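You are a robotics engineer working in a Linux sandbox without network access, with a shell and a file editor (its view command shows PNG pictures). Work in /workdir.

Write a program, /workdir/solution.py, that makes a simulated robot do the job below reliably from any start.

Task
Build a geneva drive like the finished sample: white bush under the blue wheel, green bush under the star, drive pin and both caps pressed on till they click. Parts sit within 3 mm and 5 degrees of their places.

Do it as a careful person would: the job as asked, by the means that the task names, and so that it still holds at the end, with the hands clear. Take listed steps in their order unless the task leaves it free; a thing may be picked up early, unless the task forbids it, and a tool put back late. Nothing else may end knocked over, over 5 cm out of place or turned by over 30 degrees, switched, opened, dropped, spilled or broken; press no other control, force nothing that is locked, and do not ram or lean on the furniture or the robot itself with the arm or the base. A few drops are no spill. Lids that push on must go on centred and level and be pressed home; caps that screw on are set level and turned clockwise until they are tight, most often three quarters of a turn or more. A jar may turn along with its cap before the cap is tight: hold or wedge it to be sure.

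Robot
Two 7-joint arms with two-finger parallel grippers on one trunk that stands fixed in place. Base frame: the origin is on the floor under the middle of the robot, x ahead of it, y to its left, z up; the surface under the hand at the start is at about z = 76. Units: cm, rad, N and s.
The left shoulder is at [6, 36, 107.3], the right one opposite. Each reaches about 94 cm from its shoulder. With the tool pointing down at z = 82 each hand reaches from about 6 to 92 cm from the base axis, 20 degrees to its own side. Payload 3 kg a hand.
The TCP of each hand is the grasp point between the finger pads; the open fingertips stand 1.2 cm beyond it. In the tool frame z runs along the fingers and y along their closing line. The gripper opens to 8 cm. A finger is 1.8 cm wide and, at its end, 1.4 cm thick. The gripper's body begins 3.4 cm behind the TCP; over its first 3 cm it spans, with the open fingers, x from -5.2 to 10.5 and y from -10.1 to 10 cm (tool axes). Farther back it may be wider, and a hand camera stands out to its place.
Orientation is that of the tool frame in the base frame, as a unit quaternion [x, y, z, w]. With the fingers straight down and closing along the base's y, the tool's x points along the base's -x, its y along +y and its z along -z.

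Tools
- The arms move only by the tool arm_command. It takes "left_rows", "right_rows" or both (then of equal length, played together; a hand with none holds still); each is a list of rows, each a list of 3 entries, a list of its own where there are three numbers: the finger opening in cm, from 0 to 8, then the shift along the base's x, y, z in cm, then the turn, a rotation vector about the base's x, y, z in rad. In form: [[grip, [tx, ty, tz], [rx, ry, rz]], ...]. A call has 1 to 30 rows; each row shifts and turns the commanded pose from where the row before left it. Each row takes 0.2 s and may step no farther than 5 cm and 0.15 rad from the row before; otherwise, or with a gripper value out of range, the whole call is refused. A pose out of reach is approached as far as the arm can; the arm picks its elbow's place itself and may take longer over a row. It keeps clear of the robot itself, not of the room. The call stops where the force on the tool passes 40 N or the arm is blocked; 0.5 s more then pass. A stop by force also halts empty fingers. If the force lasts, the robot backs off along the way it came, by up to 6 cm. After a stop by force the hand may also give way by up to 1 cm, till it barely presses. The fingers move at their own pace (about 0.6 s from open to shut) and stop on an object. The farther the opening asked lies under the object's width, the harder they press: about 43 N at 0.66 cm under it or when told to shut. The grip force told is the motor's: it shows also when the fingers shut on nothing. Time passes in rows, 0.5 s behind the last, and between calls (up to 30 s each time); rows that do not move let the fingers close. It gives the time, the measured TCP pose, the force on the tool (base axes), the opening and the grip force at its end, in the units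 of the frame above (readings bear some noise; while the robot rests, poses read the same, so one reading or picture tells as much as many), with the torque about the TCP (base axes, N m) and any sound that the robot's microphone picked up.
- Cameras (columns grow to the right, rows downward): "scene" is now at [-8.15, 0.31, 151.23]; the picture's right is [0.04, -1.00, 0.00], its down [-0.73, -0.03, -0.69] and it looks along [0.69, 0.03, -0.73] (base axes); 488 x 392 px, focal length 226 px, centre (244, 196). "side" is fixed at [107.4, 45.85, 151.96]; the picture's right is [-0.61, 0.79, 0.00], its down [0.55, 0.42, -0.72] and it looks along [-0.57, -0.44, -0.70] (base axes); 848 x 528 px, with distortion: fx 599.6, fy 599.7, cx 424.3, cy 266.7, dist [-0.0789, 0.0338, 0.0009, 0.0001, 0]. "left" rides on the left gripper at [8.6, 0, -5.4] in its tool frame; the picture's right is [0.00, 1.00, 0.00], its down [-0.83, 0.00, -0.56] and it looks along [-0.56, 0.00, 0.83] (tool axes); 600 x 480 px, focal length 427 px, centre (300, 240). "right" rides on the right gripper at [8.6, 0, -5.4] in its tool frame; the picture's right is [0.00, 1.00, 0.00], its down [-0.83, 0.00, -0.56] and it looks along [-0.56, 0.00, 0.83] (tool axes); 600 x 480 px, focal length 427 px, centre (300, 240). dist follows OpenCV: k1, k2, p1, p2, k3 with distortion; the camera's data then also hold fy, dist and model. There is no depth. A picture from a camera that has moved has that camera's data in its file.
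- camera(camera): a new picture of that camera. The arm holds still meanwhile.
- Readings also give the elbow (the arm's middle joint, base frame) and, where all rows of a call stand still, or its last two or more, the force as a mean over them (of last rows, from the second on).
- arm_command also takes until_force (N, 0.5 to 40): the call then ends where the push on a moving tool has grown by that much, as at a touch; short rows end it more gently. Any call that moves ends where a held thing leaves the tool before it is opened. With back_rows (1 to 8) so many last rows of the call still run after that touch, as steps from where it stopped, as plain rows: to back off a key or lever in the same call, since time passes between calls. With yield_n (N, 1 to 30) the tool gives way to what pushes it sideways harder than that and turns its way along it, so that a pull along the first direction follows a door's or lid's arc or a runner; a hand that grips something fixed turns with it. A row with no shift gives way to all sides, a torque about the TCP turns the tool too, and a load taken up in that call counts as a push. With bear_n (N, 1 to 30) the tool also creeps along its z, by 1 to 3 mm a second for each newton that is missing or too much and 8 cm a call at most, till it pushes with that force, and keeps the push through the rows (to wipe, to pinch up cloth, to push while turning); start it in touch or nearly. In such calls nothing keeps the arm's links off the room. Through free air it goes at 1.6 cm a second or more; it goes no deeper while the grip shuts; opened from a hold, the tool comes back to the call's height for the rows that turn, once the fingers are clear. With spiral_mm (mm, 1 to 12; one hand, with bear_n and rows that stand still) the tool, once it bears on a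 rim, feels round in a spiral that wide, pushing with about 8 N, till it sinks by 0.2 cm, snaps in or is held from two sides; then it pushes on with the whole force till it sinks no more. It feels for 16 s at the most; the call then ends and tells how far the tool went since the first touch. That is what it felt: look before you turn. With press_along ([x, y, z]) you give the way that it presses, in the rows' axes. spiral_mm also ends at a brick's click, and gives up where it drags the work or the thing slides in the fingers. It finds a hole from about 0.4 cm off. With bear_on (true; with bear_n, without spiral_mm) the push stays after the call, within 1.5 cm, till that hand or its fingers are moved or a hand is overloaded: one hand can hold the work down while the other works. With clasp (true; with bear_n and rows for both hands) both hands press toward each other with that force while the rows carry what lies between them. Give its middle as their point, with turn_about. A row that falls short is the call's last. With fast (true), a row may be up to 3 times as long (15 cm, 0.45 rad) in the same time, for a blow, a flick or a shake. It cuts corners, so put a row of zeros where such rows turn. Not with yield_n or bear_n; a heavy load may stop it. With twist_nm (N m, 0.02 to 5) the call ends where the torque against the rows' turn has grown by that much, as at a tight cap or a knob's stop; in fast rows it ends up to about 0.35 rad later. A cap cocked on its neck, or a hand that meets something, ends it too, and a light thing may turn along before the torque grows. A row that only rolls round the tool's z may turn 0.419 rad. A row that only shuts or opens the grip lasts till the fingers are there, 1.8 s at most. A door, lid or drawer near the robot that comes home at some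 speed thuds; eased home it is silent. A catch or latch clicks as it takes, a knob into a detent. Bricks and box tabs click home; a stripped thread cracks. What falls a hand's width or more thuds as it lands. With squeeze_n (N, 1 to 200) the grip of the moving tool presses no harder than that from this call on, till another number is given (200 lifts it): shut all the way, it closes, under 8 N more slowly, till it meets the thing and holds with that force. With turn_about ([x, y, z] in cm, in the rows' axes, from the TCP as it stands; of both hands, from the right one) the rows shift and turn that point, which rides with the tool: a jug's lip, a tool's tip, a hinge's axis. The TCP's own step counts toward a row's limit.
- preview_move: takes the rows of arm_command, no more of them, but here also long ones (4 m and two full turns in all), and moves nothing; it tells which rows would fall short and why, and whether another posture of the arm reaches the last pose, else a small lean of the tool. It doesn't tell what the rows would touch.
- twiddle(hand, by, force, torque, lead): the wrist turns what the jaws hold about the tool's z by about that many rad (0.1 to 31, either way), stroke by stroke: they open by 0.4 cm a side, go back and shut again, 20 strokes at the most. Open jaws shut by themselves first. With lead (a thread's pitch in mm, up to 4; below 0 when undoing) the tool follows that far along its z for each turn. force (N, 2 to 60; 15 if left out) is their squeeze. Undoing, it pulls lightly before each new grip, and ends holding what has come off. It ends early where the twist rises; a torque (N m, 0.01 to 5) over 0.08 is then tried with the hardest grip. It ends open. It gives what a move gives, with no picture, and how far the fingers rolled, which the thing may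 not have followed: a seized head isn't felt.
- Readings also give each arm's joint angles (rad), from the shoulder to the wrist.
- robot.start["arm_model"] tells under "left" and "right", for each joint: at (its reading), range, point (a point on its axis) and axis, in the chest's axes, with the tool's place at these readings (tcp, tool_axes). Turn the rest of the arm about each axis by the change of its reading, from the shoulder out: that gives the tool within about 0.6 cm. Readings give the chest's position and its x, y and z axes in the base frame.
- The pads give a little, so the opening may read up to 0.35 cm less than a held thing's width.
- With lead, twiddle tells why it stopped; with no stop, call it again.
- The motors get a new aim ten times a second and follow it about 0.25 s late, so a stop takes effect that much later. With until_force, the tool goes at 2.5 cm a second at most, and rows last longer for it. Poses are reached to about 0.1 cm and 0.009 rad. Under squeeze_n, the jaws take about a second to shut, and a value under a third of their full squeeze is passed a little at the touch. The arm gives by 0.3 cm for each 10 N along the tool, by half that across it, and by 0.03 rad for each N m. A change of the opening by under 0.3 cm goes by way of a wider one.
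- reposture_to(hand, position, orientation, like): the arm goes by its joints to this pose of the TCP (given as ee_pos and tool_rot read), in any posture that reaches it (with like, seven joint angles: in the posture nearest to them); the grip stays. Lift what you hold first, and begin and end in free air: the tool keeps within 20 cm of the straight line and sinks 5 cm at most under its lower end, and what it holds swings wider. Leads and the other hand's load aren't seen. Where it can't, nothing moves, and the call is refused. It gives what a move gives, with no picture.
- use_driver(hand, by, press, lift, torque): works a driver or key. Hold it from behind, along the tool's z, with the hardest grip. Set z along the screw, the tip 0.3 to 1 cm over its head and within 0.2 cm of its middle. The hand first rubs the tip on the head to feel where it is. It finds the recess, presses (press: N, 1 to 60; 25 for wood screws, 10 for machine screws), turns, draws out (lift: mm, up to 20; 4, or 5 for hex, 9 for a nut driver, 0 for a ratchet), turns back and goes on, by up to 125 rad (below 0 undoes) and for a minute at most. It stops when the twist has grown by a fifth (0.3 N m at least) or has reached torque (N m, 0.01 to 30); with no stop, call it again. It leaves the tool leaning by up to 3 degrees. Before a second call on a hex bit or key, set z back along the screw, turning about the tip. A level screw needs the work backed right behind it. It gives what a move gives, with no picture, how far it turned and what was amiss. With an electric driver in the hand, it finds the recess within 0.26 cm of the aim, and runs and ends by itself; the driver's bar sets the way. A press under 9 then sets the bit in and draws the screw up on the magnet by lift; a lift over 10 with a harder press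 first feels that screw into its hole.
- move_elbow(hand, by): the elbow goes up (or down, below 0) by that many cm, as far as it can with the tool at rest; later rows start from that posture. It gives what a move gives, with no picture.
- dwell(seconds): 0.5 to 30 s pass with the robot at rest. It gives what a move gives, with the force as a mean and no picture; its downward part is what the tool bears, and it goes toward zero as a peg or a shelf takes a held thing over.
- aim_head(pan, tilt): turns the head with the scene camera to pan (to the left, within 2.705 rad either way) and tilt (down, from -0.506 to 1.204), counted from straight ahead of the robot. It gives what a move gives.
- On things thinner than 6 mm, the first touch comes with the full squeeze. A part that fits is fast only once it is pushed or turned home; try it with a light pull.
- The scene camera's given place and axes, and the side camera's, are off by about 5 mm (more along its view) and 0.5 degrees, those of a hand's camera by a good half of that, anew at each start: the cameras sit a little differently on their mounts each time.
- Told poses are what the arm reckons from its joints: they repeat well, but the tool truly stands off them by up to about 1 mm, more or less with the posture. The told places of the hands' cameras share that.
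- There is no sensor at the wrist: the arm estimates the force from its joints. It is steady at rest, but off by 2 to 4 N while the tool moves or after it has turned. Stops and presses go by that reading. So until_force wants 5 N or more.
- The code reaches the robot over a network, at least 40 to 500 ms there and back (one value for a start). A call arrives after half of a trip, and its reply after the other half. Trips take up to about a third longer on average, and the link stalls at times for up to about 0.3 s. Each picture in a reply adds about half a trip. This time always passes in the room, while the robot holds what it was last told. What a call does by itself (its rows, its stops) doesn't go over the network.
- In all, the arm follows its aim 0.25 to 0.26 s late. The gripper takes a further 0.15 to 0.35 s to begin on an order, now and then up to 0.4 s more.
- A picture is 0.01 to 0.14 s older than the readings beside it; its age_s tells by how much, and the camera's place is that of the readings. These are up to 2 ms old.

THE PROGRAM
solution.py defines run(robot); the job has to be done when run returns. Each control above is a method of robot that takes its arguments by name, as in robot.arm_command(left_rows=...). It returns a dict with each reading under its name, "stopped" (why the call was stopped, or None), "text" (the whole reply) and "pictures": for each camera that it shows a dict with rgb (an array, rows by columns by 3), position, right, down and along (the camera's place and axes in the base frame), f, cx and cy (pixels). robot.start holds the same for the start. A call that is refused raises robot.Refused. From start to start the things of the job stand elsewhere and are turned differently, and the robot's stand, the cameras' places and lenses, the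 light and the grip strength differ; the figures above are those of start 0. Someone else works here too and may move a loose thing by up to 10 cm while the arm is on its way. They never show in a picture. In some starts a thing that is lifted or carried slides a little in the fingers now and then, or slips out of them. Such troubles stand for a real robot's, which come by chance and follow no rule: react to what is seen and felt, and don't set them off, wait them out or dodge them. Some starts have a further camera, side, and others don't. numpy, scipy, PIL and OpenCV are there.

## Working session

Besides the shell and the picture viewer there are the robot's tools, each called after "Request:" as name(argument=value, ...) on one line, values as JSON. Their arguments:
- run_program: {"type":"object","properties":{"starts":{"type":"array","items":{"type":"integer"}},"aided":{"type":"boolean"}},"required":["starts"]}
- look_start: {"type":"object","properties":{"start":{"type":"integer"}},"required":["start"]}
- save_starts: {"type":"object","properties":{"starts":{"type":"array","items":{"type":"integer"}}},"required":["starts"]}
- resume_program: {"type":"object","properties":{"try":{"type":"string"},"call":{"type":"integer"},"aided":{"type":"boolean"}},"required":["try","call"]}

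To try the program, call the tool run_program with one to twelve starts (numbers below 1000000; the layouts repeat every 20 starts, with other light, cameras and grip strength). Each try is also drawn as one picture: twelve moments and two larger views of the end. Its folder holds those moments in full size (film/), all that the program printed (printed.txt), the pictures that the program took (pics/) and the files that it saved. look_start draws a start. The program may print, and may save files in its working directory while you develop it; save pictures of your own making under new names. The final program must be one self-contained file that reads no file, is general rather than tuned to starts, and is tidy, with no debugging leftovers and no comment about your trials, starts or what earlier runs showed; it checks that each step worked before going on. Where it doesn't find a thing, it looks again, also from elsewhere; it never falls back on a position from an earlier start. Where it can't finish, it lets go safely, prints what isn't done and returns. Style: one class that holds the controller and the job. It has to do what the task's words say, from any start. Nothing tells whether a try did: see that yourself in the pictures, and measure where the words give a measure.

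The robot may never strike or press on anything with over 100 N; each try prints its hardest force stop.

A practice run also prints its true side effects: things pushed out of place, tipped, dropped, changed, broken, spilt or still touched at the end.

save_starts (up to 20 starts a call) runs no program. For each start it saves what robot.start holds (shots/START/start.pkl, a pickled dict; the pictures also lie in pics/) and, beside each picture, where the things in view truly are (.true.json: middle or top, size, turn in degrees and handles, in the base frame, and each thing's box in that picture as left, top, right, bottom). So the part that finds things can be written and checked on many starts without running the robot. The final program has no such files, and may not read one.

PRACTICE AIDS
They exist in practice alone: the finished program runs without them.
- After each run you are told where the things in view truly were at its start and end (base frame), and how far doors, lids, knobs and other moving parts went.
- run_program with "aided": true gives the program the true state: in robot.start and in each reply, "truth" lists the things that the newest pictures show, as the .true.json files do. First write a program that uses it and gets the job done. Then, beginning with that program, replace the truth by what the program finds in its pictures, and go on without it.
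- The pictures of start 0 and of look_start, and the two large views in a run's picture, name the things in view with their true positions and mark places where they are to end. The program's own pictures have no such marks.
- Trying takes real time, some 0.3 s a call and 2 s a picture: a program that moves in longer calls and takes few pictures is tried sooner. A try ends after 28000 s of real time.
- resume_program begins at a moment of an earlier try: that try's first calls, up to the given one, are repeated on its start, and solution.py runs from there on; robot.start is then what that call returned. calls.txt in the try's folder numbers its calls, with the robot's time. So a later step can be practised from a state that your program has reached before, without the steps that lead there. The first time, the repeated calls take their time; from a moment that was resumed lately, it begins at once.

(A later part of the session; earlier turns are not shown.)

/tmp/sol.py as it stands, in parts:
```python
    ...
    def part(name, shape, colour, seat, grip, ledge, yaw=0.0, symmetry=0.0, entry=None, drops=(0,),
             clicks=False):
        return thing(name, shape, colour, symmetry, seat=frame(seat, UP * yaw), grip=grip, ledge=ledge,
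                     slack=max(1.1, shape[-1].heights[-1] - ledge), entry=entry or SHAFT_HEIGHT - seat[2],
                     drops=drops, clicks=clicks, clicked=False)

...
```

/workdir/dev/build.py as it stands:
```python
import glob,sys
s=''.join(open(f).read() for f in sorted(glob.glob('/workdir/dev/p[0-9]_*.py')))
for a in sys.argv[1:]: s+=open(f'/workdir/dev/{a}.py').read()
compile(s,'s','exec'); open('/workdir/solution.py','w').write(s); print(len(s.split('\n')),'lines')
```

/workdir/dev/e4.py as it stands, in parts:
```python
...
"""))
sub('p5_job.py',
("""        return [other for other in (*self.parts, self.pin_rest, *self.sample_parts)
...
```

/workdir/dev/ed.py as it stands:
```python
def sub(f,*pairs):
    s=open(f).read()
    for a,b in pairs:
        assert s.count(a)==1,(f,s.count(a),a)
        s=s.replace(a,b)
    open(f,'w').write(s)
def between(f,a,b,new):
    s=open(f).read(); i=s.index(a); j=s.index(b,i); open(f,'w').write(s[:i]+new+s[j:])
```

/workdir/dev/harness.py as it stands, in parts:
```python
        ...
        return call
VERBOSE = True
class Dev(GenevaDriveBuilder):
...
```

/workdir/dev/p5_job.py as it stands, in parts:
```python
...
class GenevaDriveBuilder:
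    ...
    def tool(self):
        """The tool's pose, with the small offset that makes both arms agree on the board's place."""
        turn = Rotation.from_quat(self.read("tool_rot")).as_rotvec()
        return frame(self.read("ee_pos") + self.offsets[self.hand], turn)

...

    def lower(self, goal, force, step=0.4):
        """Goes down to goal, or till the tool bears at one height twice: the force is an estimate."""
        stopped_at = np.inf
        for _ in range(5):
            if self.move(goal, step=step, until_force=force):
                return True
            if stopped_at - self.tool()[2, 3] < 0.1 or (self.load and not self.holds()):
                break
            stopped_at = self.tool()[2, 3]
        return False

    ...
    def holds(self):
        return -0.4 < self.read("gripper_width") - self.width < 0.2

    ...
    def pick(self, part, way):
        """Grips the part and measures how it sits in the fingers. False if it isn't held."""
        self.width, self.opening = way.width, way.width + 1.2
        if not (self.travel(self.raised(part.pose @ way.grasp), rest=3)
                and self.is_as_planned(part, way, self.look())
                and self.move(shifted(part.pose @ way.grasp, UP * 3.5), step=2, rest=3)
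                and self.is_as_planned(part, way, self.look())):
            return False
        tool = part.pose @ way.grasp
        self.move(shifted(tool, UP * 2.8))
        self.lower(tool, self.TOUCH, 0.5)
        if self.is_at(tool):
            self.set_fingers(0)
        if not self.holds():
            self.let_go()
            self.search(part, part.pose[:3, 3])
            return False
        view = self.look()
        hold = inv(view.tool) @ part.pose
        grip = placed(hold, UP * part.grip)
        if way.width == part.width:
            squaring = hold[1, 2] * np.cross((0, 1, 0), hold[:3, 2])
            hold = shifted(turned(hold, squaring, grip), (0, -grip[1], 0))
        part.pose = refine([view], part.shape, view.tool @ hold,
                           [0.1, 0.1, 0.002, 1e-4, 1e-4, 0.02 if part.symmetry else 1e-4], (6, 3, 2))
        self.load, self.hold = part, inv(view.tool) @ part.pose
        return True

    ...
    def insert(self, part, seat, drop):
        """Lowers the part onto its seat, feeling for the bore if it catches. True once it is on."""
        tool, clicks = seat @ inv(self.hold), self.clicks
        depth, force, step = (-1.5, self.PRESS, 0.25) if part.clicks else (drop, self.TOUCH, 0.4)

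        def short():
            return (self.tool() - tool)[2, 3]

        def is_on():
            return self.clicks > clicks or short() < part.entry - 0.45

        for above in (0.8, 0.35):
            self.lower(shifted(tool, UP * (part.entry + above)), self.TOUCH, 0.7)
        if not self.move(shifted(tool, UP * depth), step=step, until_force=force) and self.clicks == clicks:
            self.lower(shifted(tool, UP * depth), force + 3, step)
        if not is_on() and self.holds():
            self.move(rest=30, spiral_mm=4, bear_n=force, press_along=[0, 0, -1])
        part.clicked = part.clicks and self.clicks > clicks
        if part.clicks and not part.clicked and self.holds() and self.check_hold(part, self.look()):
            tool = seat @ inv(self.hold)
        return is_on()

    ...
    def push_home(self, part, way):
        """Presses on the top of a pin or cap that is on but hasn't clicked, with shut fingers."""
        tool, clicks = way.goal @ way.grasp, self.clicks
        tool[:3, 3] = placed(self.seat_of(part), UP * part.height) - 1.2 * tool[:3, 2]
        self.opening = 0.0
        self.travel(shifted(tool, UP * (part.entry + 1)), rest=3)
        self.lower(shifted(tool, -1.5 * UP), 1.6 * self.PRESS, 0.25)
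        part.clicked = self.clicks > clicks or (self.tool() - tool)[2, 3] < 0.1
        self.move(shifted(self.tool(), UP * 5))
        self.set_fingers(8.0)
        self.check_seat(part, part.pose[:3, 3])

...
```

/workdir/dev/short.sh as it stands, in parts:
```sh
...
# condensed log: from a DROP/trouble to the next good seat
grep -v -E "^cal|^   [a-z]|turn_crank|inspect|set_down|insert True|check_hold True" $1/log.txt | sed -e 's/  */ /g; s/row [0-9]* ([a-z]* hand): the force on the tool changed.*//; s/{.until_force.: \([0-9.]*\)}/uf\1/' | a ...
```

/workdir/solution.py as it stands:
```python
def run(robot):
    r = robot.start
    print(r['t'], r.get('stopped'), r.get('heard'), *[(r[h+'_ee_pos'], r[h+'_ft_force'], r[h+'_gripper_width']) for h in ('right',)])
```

```bash
cd /workdir; python - <<'E'
for run,a in (('022_start315',0),('023_start315',0)):
    L=[l.split() for l in open(f'/workdir/runs/{run}/calls.txt') if l[0].isdigit()]
    o=[]
    for p,l in zip(L,L[1:]):
        if l[3]=='arm_command': o.append('%.1f'%(float(l[1])-float(p[1])))
        elif l[3]=='camera': o.append('|'+l[0]+':' if int(l[0])>50 else '|')
    print(run,' '.join(o))
E
grep -E "snap" runs/023_start315/log.txt | cut -c1-110
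```

```text
022_start315 3.9 4.1 | 3.1 | 4.4 | 4.3 | 4.4 | 4.2 | 2.8 | 7.0 1.3 | 4.3 6.1 | 4.4 | 4.3 | 4.4 | 4.1 | 2.8 | 6.9 1.6 |53: 5.8 |57: 3.2 |59: 2.1 2.1 2.0 |63: 4.1 |66: 1.5 1.1 3.4 2.0 2.3 |72: 4.3 |76: 3.3 |78: 2.3 2.2 2.0 |82: 4.9 |85: 1.7 1.2 3.1 1.8 2.3 |91: 5.7 7.4 2.1 |98: 2.7 |100: 1.7 2.1 2.0 |104: 5.6 |107: 1.7 1.2 3.4 1.9 2.4 |113: 4.2 |117: 2.9 |119: 1.9 2.1 2.0 2.1 2.4 4.7 |127: 3.9 |130: 5.4 |133: 5.3 |136: 7.6 |140: 3.1 |142: 1.9 2.2 2.1 |146: 4.2 |149: 1.7 1.3 2.8 2.1 2.4 |155: 3.1 |159: 2.3 |161: 1.5 2.2 1.7 |165: 4.2 |168: 3.1 1.3 3.0 1.2 1.9 2.4 |175: 6.3 5.8 |181: 2.6 |183: 1.6 2.1 2.0 |187: 3.7 |190: 1.7 1.2 2.4 1.9 2.4 |196: 4.0 |200: 2.5 |202: 1.5 2.1 2.0 |206: 4.5 |209: 1.7 1.1 3.0 1.9 2.4 |215: 4.4 |218: 3.4 |221: 5.3 |224: 5.4 |227: 6.7
023_start315 3.9 4.1 | 3.2 | 4.4 | 4.3 | 4.4 | 4.2 | 2.8 | 7.0 1.3 | 4.4 6.2 | 4.3 | 4.4 | 4.3 | 4.2 | 2.7 | 7.0 1.5 |53: 4.1 6.8 |59: 3.1 |61: 2.0 2.2 1.9 |65: 4.2 |68: 1.6 1.1 3.4 1.9 2.4 |74: 6.2 7.5 2.0 |81: 3.1 |83: 2.3 2.1 2.0 |87: 5.0 |90: 1.7 1.2 3.2 1.9 2.4 |96: 5.8 7.3 2.2 |103: 2.7 |105: 1.7 2.1 2.0 |109: 5.5 |112: 1.7 1.2 3.3 2.0 2.3 |118: 4.2 |122: 2.8 |124: 1.8 2.1 2.0 |128: 4.2 |131: 1.7 1.2 2.7 2.0 2.3 |137: 3.2 |141: 2.4 |143: 1.6 2.1 2.0 |147: 4.1 |150: 3.1 1.2 2.9 1.2 1.1 2.0 2.3 |158: 6.3 6.0 |164: 2.6 |166: 1.6 2.1 2.0 |170: 3.7 |173: 1.7 1.1 3.1 1.9 2.4 |179: 5.8 7.3 1.6 |186: 2.6 |188: 1.5 2.2 2.1 |192: 4.6 |195: 1.7 1.2 2.9 2.1 2.4 |201: 4.0 |204: 3.3 |207: 5.3 |210: 5.4 |213: 6.8
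    #153 302.3 {'until_force': 16} [65.9, 4.96, 82.74] F [1.6, 1.4, 1.7] w 1.62 snap row 10 (right hand): the 
    #176 344.9 {'until_force': 16} [65.82, 1.51, 83.52] F [0.4, 0.8, 0.1] w 1.72 snap row 10 (left hand): the 
    #198 388.4 {'until_force': 16} [65.76, -5.54, 83.49] F [-0.9, 0.5, -0.6] w 1.74 snap row 10 (right hand): 
```

Request:
resume_program(try="022_start315", call=193)

```text
start 315: the program ran to its end; ended at 377 s after 0 calls; force stops 0; side effects: geneva cap is still touched; picture: runs/028_start315/film.png
truly, at the start (base frame, cm): short bush middle [48.4, -0.7, 76.5], turned 170.0 degrees; long bush middle [49.1, 25.3, 77.0], turned -77.0 degrees; drive wheel middle [50.8, -22.3, 77.5], turned 6.0 degrees; star wheel middle [67.0, -25.3, 77.0], turned -70.0 degrees; drive pin middle [53.5, -9.6, 78.2], turned 124.0 degrees; shaft cap middle [53.8, 15.6, 76.7], turned -34.0 degrees; shaft cap middle [64.5, 14.5, 76.7], turned 34.0 degrees; brake lever middle [86.0, 28.6, 90.0], turned to 0.0 degrees (shut 0.0, open -35.0); pin rest middle [71.0, 17.0, 76.7], turned -90.0 degrees; finished geneva sample middle [65.5, 37.0, 79.8], turned -90.0 degrees; geneva drive board middle [65.0, -3.0, 79.5], turned -90.0 degrees; hand wheel middle [99.8, 39.5, 96.7], turned to -0.0 degrees (shut 0.0, open 360.0); model carrier middle [87.1, 0.2, 80.5], turned -91.0 degrees
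truly, at the end (base frame, cm): long bush middle [65.8, -5.5, 79.1], turned -77.0 degrees; drive wheel middle [65.9, 1.5, 80.5], turned 89.0 degrees; star wheel middle [65.9, -5.5, 81.0], turned -30.0 degrees; drive pin middle [65.9, 4.9, 81.4], turned 134.0 degrees; shaft cap middle [53.8, 15.6, 76.7], turned -34.0 degrees; shaft cap middle [65.9, 1.5, 82.9], turned 13.0 degrees; geneva drive board middle [65.0, -3.0, 79.5], turned -90.0 degrees; pin rest middle [71.0, 17.0, 76.7], turned -90.0 degrees; model carrier middle [87.1, 0.2, 80.5], turned -91.0 degrees; hardboard base middle [97.5, 2.0, 76.9], turned -90.0 degrees; misprinted bracket middle [98.5, -1.0, 78.4], turned -90.0 degrees; brake lever middle [86.0, 28.6, 90.0], turned to 0.0 degrees (shut 0.0, open -35.0); printed link middle [100.5, 7.5, 78.5], turned -55.0 degrees; finished geneva sample middle [65.5, 37.0, 79.8], turned -90.0 degrees; printed hatch middle [100.8, -6.5, 78.4], turned -90.0 degrees
truly, parts that move: brake lever turns from 0 (shut) to -35 (open) degrees: 0 at the start, 0 to 0 on the way, 0 at the end; hand wheel turns from 0 (shut) to 360 (open) degrees: -0 at the start, -0 to -0 on the way, -0 at the end
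376.8 stopped in row 9 (left hand): the force on the tool changed by as much as was asked; the commanded pose now lies on the row's line, as far along as the tool got snap ([41.97, -45.98, 102.94], [-1.9, 0.6, -0.3], 2.42)
```

Request:
resume_program(try="022_start314", call=205)

```text
start 314: the program ran to its end; ended at 301 s after 0 calls; force stops 0; side effects: geneva cap is still touched; picture: runs/029_start314/film.png
truly, at the start (base frame, cm): short bush middle [44.4, 14.5, 76.5], turned 11.0 degrees; long bush middle [60.1, 23.5, 77.0], turned -57.0 degrees; drive wheel middle [40.6, 0.7, 77.5], turned -13.0 degrees; star wheel middle [66.1, -18.5, 77.0], turned -95.0 degrees; drive pin middle [51.8, 23.5, 78.2], turned 142.0 degrees; shaft cap middle [52.5, 16.2, 76.7], turned -5.0 degrees; shaft cap middle [46.9, 21.6, 76.7], turned 53.0 degrees; geneva drive board middle [60.0, 2.0, 79.5], turned -90.0 degrees; finished geneva sample middle [60.5, 42.0, 79.8], turned -90.0 degrees; pin rest middle [66.0, 22.0, 76.7], turned -90.0 degrees; model carrier middle [82.1, 5.2, 80.5], turned -91.0 degrees; brake lever middle [81.0, 33.6, 90.0], turned to 0.0 degrees (shut 0.0, open -35.0)
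truly, at the end (base frame, cm): drive wheel middle [61.1, 6.5, 80.5], turned 91.0 degrees; star wheel middle [61.1, -0.5, 81.0], turned -91.0 degrees; drive pin middle [61.1, 9.9, 81.4], turned 133.0 degrees; shaft cap middle [61.2, 6.5, 82.9], turned -35.0 degrees; shaft cap middle [61.1, -0.5, 82.9], turned 32.0 degrees; geneva drive board middle [60.3, 2.0, 79.5], turned -91.0 degrees; model carrier middle [82.1, 5.2, 80.5], turned -91.0 degrees; pin rest middle [66.0, 22.0, 76.7], turned -90.0 degrees; finished geneva sample middle [60.5, 42.0, 79.8], turned -90.0 degrees; misprinted bracket middle [93.5, 3.9, 78.4], turned -90.0 degrees; hardboard base middle [92.5, 7.0, 76.9], turned -90.0 degrees; printed link middle [95.5, 12.5, 78.5], turned -55.0 degrees; brake lever middle [81.0, 33.6, 90.0], turned to 0.0 degrees (shut 0.0, open -35.0)
truly, parts that move: brake lever turns from 0 (shut) to -35 (open) degrees: 0 at the start, 0 to 0 on the way, 0 at the end
300.7 stopped in row 9 (right hand): the force on the tool changed by as much as was asked; the commanded pose now lies on the row's line, as far along as the tool got snap ([61.01, -0.61, 83.66], [-2.7, -1.9, 2.8], 1.67)
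```

```bash
cd /workdir/dev; python - <<'E'
from ed import sub
sub('p5_job.py',("""    def lower(self, goal, force, step=0.4):
        \"\"\"Goes down to goal, or till the tool bears at one height twice: the force is an estimate.\"\"\"
        stopped_at = np.inf
""","""    def lower(self, goal, force, step=0.3):
        \"\"\"Goes down to goal, to a click, or till it bears at one height twice: the force is an estimate.\"\"\"
        stopped_at, clicks = np.inf, self.clicks
"""),
("""            if stopped_at - self.tool()[2, 3] < 0.1 or (self.load and not self.holds()):
""","""            if stopped_at - self.tool()[2, 3] < 0.1 or self.clicks > clicks or self.load and not self.holds():
"""),
("self.lower(tool, self.TOUCH, 0.5)","self.lower(tool, self.TOUCH)"),
("(-1.5, self.PRESS, 0.25) if part.clicks else (drop, self.TOUCH, 0.4)","(-1.5, self.PRESS, 0.15) if part.clicks else (drop, self.TOUCH, 0.3)"),
("1.6 * self.PRESS, 0.25)","1.6 * self.PRESS, 0.15)"))
E
sed -i 's/^VERBOSE = True/VERBOSE = False/' harness.py; awk 'length>110 {print FILENAME": "FNR}' p[1-5]*.py; python build.py harness
```

```text
1507 lines
```

Request:
run_program(starts=[334,335,337,320])

```text
start 334: the program ran to its end; ended at 366 s after 221 calls; force stops 0; side effects: none; picture: runs/030_start334/film.png
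truly, at the start (base frame, cm): short bush middle [44.4, 14.5, 76.5], turned 11.0 degrees; long bush middle [60.1, 23.5, 77.0], turned -57.0 degrees; drive wheel middle [40.6, 0.7, 77.5], turned -13.0 degrees; star wheel middle [66.1, -18.5, 77.0], turned -95.0 degrees; drive pin middle [51.8, 23.5, 78.2], turned 142.0 degrees; shaft cap middle [52.5, 16.2, 76.7], turned -5.0 degrees; shaft cap middle [46.9, 21.6, 76.7], turned 53.0 degrees; finished geneva sample middle [60.5, 42.0, 79.8], turned -90.0 degrees; brake lever middle [81.0, 33.6, 90.0], turned to 0.0 degrees (shut 0.0, open -35.0); geneva drive board middle [60.0, 2.0, 79.5], turned -90.0 degrees; pin rest middle [66.0, 22.0, 76.7], turned -90.0 degrees; hand wheel middle [94.8, 44.5, 96.7], turned to -0.0 degrees (shut 0.0, open 360.0)
truly, at the end (base frame, cm): short bush middle [60.9, 6.5, 78.6], turned -18.0 degrees; long bush middle [60.8, -0.5, 79.1], turned -86.0 degrees; drive wheel middle [60.9, 6.5, 80.5], turned 92.0 degrees; star wheel middle [60.8, -0.5, 81.0], turned -90.0 degrees; drive pin middle [60.8, 9.9, 81.4], turned 133.0 degrees; shaft cap middle [60.9, 6.5, 82.9], turned -5.0 degrees; shaft cap middle [60.8, -0.5, 82.9], turned 23.0 degrees; finished geneva sample middle [60.5, 42.0, 79.8], turned -90.0 degrees; brake lever middle [81.0, 33.6, 90.0], turned to 0.0 degrees (shut 0.0, open -35.0); pin rest middle [66.0, 22.0, 76.7], turned -90.0 degrees
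truly, parts that move: brake lever turns from 0 (shut) to -35 (open) degrees: 0 at the start, 0 to 0 on the way, 0 at the end; hand wheel turns from 0 (shut) to 360 (open) degrees: -0 at the start, -0 to -0 on the way, -0 at the end

start 335: the program ran to its end; ended at 378 s after 210 calls; force stops 0; side effects: none; picture: runs/030_start335/film.png
truly, at the start (base frame, cm): short bush middle [48.4, -0.7, 76.5], turned 170.0 degrees; long bush middle [49.1, 25.3, 77.0], turned -77.0 degrees; drive wheel middle [50.8, -22.4, 77.5], turned 6.0 degrees; star wheel middle [67.0, -25.3, 77.0], turned -70.0 degrees; drive pin middle [53.5, -9.6, 78.2], turned 124.0 degrees; shaft cap middle [53.8, 15.6, 76.7], turned -34.0 degrees; shaft cap middle [64.5, 14.5, 76.7], turned 34.0 degrees; pin rest middle [71.0, 17.0, 76.7], turned -90.0 degrees; brake lever middle [86.0, 28.6, 90.0], turned to 0.0 degrees (shut 0.0, open -35.0); geneva drive board middle [65.0, -3.0, 79.5], turned -90.0 degrees; finished geneva sample middle [65.5, 37.0, 79.8], turned -90.0 degrees; model carrier middle [87.1, 0.2, 80.5], turned -91.0 degrees
truly, at the end (base frame, cm): short bush middle [65.9, 1.5, 78.6], turned 179.0 degrees; long bush middle [65.9, -5.5, 79.1], turned -77.0 degrees; drive wheel middle [65.9, 1.5, 80.5], turned 89.0 degrees; star wheel middle [65.9, -5.5, 81.0], turned -30.0 degrees; drive pin middle [65.9, 5.0, 81.4], turned 134.0 degrees; shaft cap middle [65.9, -5.5, 82.9], turned -54.0 degrees; shaft cap middle [65.9, 1.5, 82.9], turned 13.0 degrees; finished geneva sample middle [65.5, 37.0, 79.8], turned -90.0 degrees
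truly, parts that move: brake lever turns from 0 (shut) to -35 (open) degrees: 0 at the start, 0 to 0 on the way, 0 at the end

start 337: the program ran to its end; ended at 348 s after 217 calls; force stops 0; side effects: none; picture: runs/030_start337/film.png
truly, at the start (base frame, cm): short bush middle [61.2, -6.3, 76.5], turned -35.0 degrees; long bush middle [57.1, 4.3, 77.0], turned -147.0 degrees; drive wheel middle [55.9, -19.5, 77.5], turned -123.0 degrees; star wheel middle [71.2, -20.9, 77.0], turned 178.0 degrees; drive pin middle [83.0, 16.4, 78.2], turned -72.0 degrees; shaft cap middle [60.9, -2.0, 76.7], turned -95.0 degrees; shaft cap middle [61.9, 22.1, 76.7], turned -152.0 degrees; geneva drive board middle [75.0, 2.0, 79.5], turned -90.0 degrees; pin rest middle [81.0, 22.0, 76.7], turned -90.0 degrees; finished geneva sample middle [75.5, 42.0, 79.8], turned -90.0 degrees
truly, at the end (base frame, cm): short bush middle [75.9, 6.4, 78.6], turned -15.0 degrees; long bush middle [75.8, -0.6, 79.1], turned -128.0 degrees; drive wheel middle [75.9, 6.4, 80.5], turned 89.0 degrees; star wheel middle [75.9, -0.5, 81.0], turned -150.0 degrees; drive pin middle [75.9, 9.9, 81.4], turned -131.0 degrees; shaft cap middle [75.9, 6.5, 82.9], turned -105.0 degrees; shaft cap middle [75.8, -0.5, 82.9], turned -162.0 degrees; finished geneva sample middle [75.5, 42.0, 79.8], turned -90.0 degrees

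start 320: the program ran to its end; ended at 372 s after 205 calls; force stops 0; side effects: none; picture: runs/030_start320/film.png
truly, at the start (base frame, cm): short bush middle [55.0, 12.2, 76.5], turned 91.0 degrees; long bush middle [55.0, 17.6, 77.0], turned -112.0 degrees; drive wheel middle [56.4, -10.9, 77.5], turned -16.0 degrees; star wheel middle [74.5, -9.7, 77.0], turned -72.0 degrees; drive pin middle [63.2, 34.9, 78.2], turned 129.0 degrees; shaft cap middle [48.3, 7.6, 76.7], turned -61.0 degrees; shaft cap middle [66.8, 33.1, 76.7], turned -2.0 degrees; geneva drive board middle [70.0, 12.0, 79.5], turned -90.0 degrees; finished geneva sample middle [70.5, 52.0, 79.8], turned -90.0 degrees; pin rest middle [76.0, 32.0, 76.7], turned -90.0 degrees; model carrier middle [92.1, 15.2, 80.5], turned -91.0 degrees; brake lever middle [91.0, 43.6, 90.0], turned to 0.0 degrees (shut 0.0, open -35.0)
truly, at the end (base frame, cm): short bush middle [70.9, 16.6, 78.6], turned 101.0 degrees; long bush middle [70.9, 9.6, 79.1], turned -152.0 degrees; drive wheel middle [70.9, 16.5, 80.5], turned 90.0 degrees; star wheel middle [70.9, 9.6, 81.0], turned -30.0 degrees; drive pin middle [70.8, 20.1, 81.4], turned 90.0 degrees; shaft cap middle [70.9, 16.6, 82.9], turned -71.0 degrees; shaft cap middle [70.9, 9.6, 82.9], turned -3.0 degrees; finished geneva sample middle [70.5, 52.0, 79.8], turned -90.0 degrees
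truly, parts that move: brake lever turns from 0 (shut) to -35 (open) degrees: 0 at the start, 0 to 0 on the way, 0 at the end
```

```bash
cd /workdir/runs; for s in 334 335 337 320; do echo == $s; grep -E "^    #|False|follow_board|search" 030_start$s/log.txt | sed -e 's/  */ /g; s/ ([a-z]* hand): the force on the tool.*//; s/{.until_force.: \([0-9.]*\)}/uf\1/' | cut -c1-100; done
```

```text
== 334
 #62 t100 r pick False [40.61 8.76 76.07] t0 y0.0 L [0.17, 0.9]
 #78 123.4 uf11 [60.87, 6.51, 84.26] F [0.1, 0.1, -0.4] w 2.06 row 5
 #159 258.1 uf16 [61.05, 9.9, 82.79] F [1.5, 0.1, 2.1] w 1.6 snap row 15
 #182 292.8 uf16 [60.82, 6.56, 83.5] F [0.0, -0.3, 1.0] w 1.7 snap row 14
 #204 329.6 uf16 [60.82, -0.58, 83.59] F [-0.6, 1.6, 1.2] w 1.7 snap row 14
 #219 t351 r follow_board [60.09 1.98 78.08] t0 y-0.1 L []
== 335
 #148 260.3 uf16 [65.91, 5.09, 82.76] F [1.7, 1.4, 1.8] w 1.6 snap row 17
 #170 297.8 uf16 [65.8, 1.55, 83.58] F [-0.4, 1.3, -0.6] w 1.68 snap row 14
 #192 337.3 uf16 [65.78, -5.47, 83.56] F [1.5, -1.2, -0.4] w 1.72 snap row 14
 #208 t364 r follow_board [65.01 -2.87 78. ] t0 y-0.1 L []
== 337
 #58 t92 l pick False [54.53 -5.76 76.02] t0 y0.0 L [0.18, 0.8]
 #74 114.4 uf11 [75.74, 6.5, 84.14] F [-0.7, -0.1, 1.0] w 2.08 row 6
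 #82 t128 l pick False [ 55.96 -19.52 76.01] t0 y-123.7 L [0.23, 0.9]
 #160 257.3 uf16 [76.01, 10.16, 82.91] F [1.8, -0.5, 0.4] w 1.56 snap row 17
 #181 284.4 uf16 [75.85, 6.45, 83.61] F [-3.1, -2.3, -0.6] w 1.69 snap row 15
 #200 311.1 uf16 [75.74, -0.5, 83.59] F [-2.7, 3.4, -0.2] w 1.69 snap row 15
 #215 t333 l follow_board [75.08 1.92 78.02] t0 y-0.1 L []
== 320
 #149 269.5 uf16 [70.98, 20.15, 82.68] F [-0.3, -0.4, 1.0] w 1.63 snap row 16
 #169 301.0 uf16 [70.99, 16.55, 83.36] F [-1.8, -0.2, 0.8] w 1.7 snap row 15
 #188 330.8 uf16 [70.86, 9.61, 83.61] F [-0.6, 0.4, 2.8] w 1.7 snap row 14
 #203 t356 l follow_board [70.02 12.19 77.99] t0 y-0.5 L []
```

```bash
cd /workdir/runs; grep -E "until_force': 1[14]" 01[1389]_start*/log.txt 020*/log.txt 030*/log.txt | sed -e 's/  */ /g; s/ ([a-z]* hand): the force on the tool.*//; s/{.until_force.: \([0-9.]*\)}/uf\1/; s/.log.txt//' | cut -c1-100; grep -h -A3 "#78 123.4" 030_start334/log.txt | cut -c1-120;  grep -h -B2 "#78 123.4" 030_start334/log.txt | cut -c1-120; grep -h -B2 -A2 "#74 114.4" 030_start337/log.txt | cut -c1-120
```

```text
011_start100: #69 107.3 uf11 [70.79, 16.56, 84.28] F [-1.1, 0.9, -0.8] w 2.09 row 4
011_start102: #69 100.7 uf11 [65.91, 6.49, 84.14] F [1.2, 2.4, -1.4] w 2.1 row 4
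011_start103: #69 104.4 uf11 [60.84, 1.49, 84.2] F [1.8, -0.6, -2.6] w 2.1 row 4
011_start104: #134 216.2 uf11 [60.88, 9.55, 82.25] F [-1.4, 4.0, 3.5] w 2.1 row 9
011_start105: #71 108.9 uf11 [70.81, -3.45, 84.16] F [-1.2, -0.8, -1.4] w 2.08 row 4
011_start106: #72 132.7 uf11 [70.73, 1.4, 84.04] F [2.3, 0.2, -0.4] w 2.11 row 5
018_start201: #76 111.2 uf11 [60.92, 6.39, 84.32] F [-0.1, -0.3, 0.3] w 2.09 row 4
018_start204: #134 246.2 uf11 [60.82, 9.55, 82.25] F [-1.2, 0.6, 1.8] w 2.11 row 9
018_start207: #71 121.5 uf11 [65.77, -3.57, 84.16] F [-0.4, 0.8, 2.6] w 2.08 row 3
019_start210: #109 186.5 uf11 [65.84, 4.6, 84.65] F [2.9, 2.1, -0.6] w 2.13 row 4
019_start214: #73 118.5 uf11 [60.87, 6.45, 84.21] F [0.3, 0.2, -0.6] w 2.11 row 4
019_start216: #69 108.5 uf11 [65.79, 1.53, 84.03] F [-1.2, 1.1, -0.8] w 2.11 row 4
019_start216: #166 269.0 uf11 [72.42, 10.85, 79.2] F [-0.9, 1.4, 2.7] w 3.02 row 5
019_start216: #167 270.2 uf11 [72.45, 10.97, 79.15] F [0.5, 0.6, -1.6] w 3.02 row 3
019_start217: #132 209.2 uf11 [75.7, -0.54, 83.22] F [0.3, 0.3, -2.1] w 2.05 row 9
019_start218: #109 167.1 uf11 [65.83, 4.53, 84.71] F [-0.4, 0.5, -2.0] w 2.13 row 4
030_start334: #78 123.4 uf11 [60.87, 6.51, 84.26] F [0.1, 0.1, -0.4] w 2.06 row 5
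030_start337: #74 114.4 uf11 [75.74, 6.5, 84.14] F [-0.7, -0.1, 1.0] w 2.08 row 6
    #78 123.4 {'until_force': 11} [60.87, 6.51, 84.26] F [0.1, 0.1, -0.4] w 2.06  row 5 (right hand): the force on the t
 #79 t127 r insert True off [ 0.   -0.    0.69] L []
 #82 t130 r find_on_seat 0.01 [60.84  6.49 78.21] t0 y0.0 off [ 0.   -0.    0.08] L [0.93]
 #85 t138 l way_to_seat  blue wheel cpu16 l 0.5 leans 0.00 0.00 goal t0 drop 0 w1.6 L []
 #72 t116 r pick True [40.52  8.72 76.08] t0 y-0.0 hold [ 0.05 -0.01  0.8 ] w 2.06 f 44 L [0.16, 0.85]
 #75 t120 r check_hold True [60.82  6.51 84.36] t0 y-9.9 hold [ 0.05 -0.01  0.81] L [0.82, 0.82]
    #78 123.4 {'until_force': 11} [60.87, 6.51, 84.26] F [0.1, 0.1, -0.4] w 2.06  row 5 (right hand): the force on the t
 #68 t106 l pick True [54.5  -5.74 76.02] t0 y-0.0 hold [-0.06  0.    0.76] w 2.08 f 45 L [0.03, 0.53]
 #71 t111 l check_hold True [75.92  6.41 84.32] t0 y20.3 hold [-0.06  0.    0.76] L [0.73, 0.73]
    #74 114.4 {'until_force': 11} [75.74, 6.5, 84.14] F [-0.7, -0.1, 1.0] w 2.08  row 6 (left hand): the force on the to
 #75 t118 l insert True off [-0.02  0.02  0.57] L []
 #78 t122 l find_on_seat 0.01 [75.83  6.44 78.14] t0 y-0.0 off [0.   0.   0.07] L [0.86]
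```

```bash
cd /workdir/dev; python build.py; cp ../solution.py final_v2.py; diff final_v1.py final_v2.py | grep '^>' | cut -c1-115; grep -c "harness" ../solution.py; md5sum ../solution.py
```

```text
1441 lines
>     def lower(self, goal, force, step=0.3):
>         """Goes down to goal, to a click, or till it bears at one height twice: the force is an estimate."""
>         stopped_at, clicks = np.inf, self.clicks
>             if stopped_at - self.tool()[2, 3] < 0.1 or self.clicks > clicks or self.load and not self.holds():
>         self.lower(tool, self.TOUCH)
>         depth, force, step = (-1.5, self.PRESS, 0.15) if part.clicks else (drop, self.TOUCH, 0.3)
>         self.lower(shifted(tool, -1.5 * UP), 1.6 * self.PRESS, 0.15)
0
5a632317670a57770c5d0b397f9a6f34  ../solution.py
```

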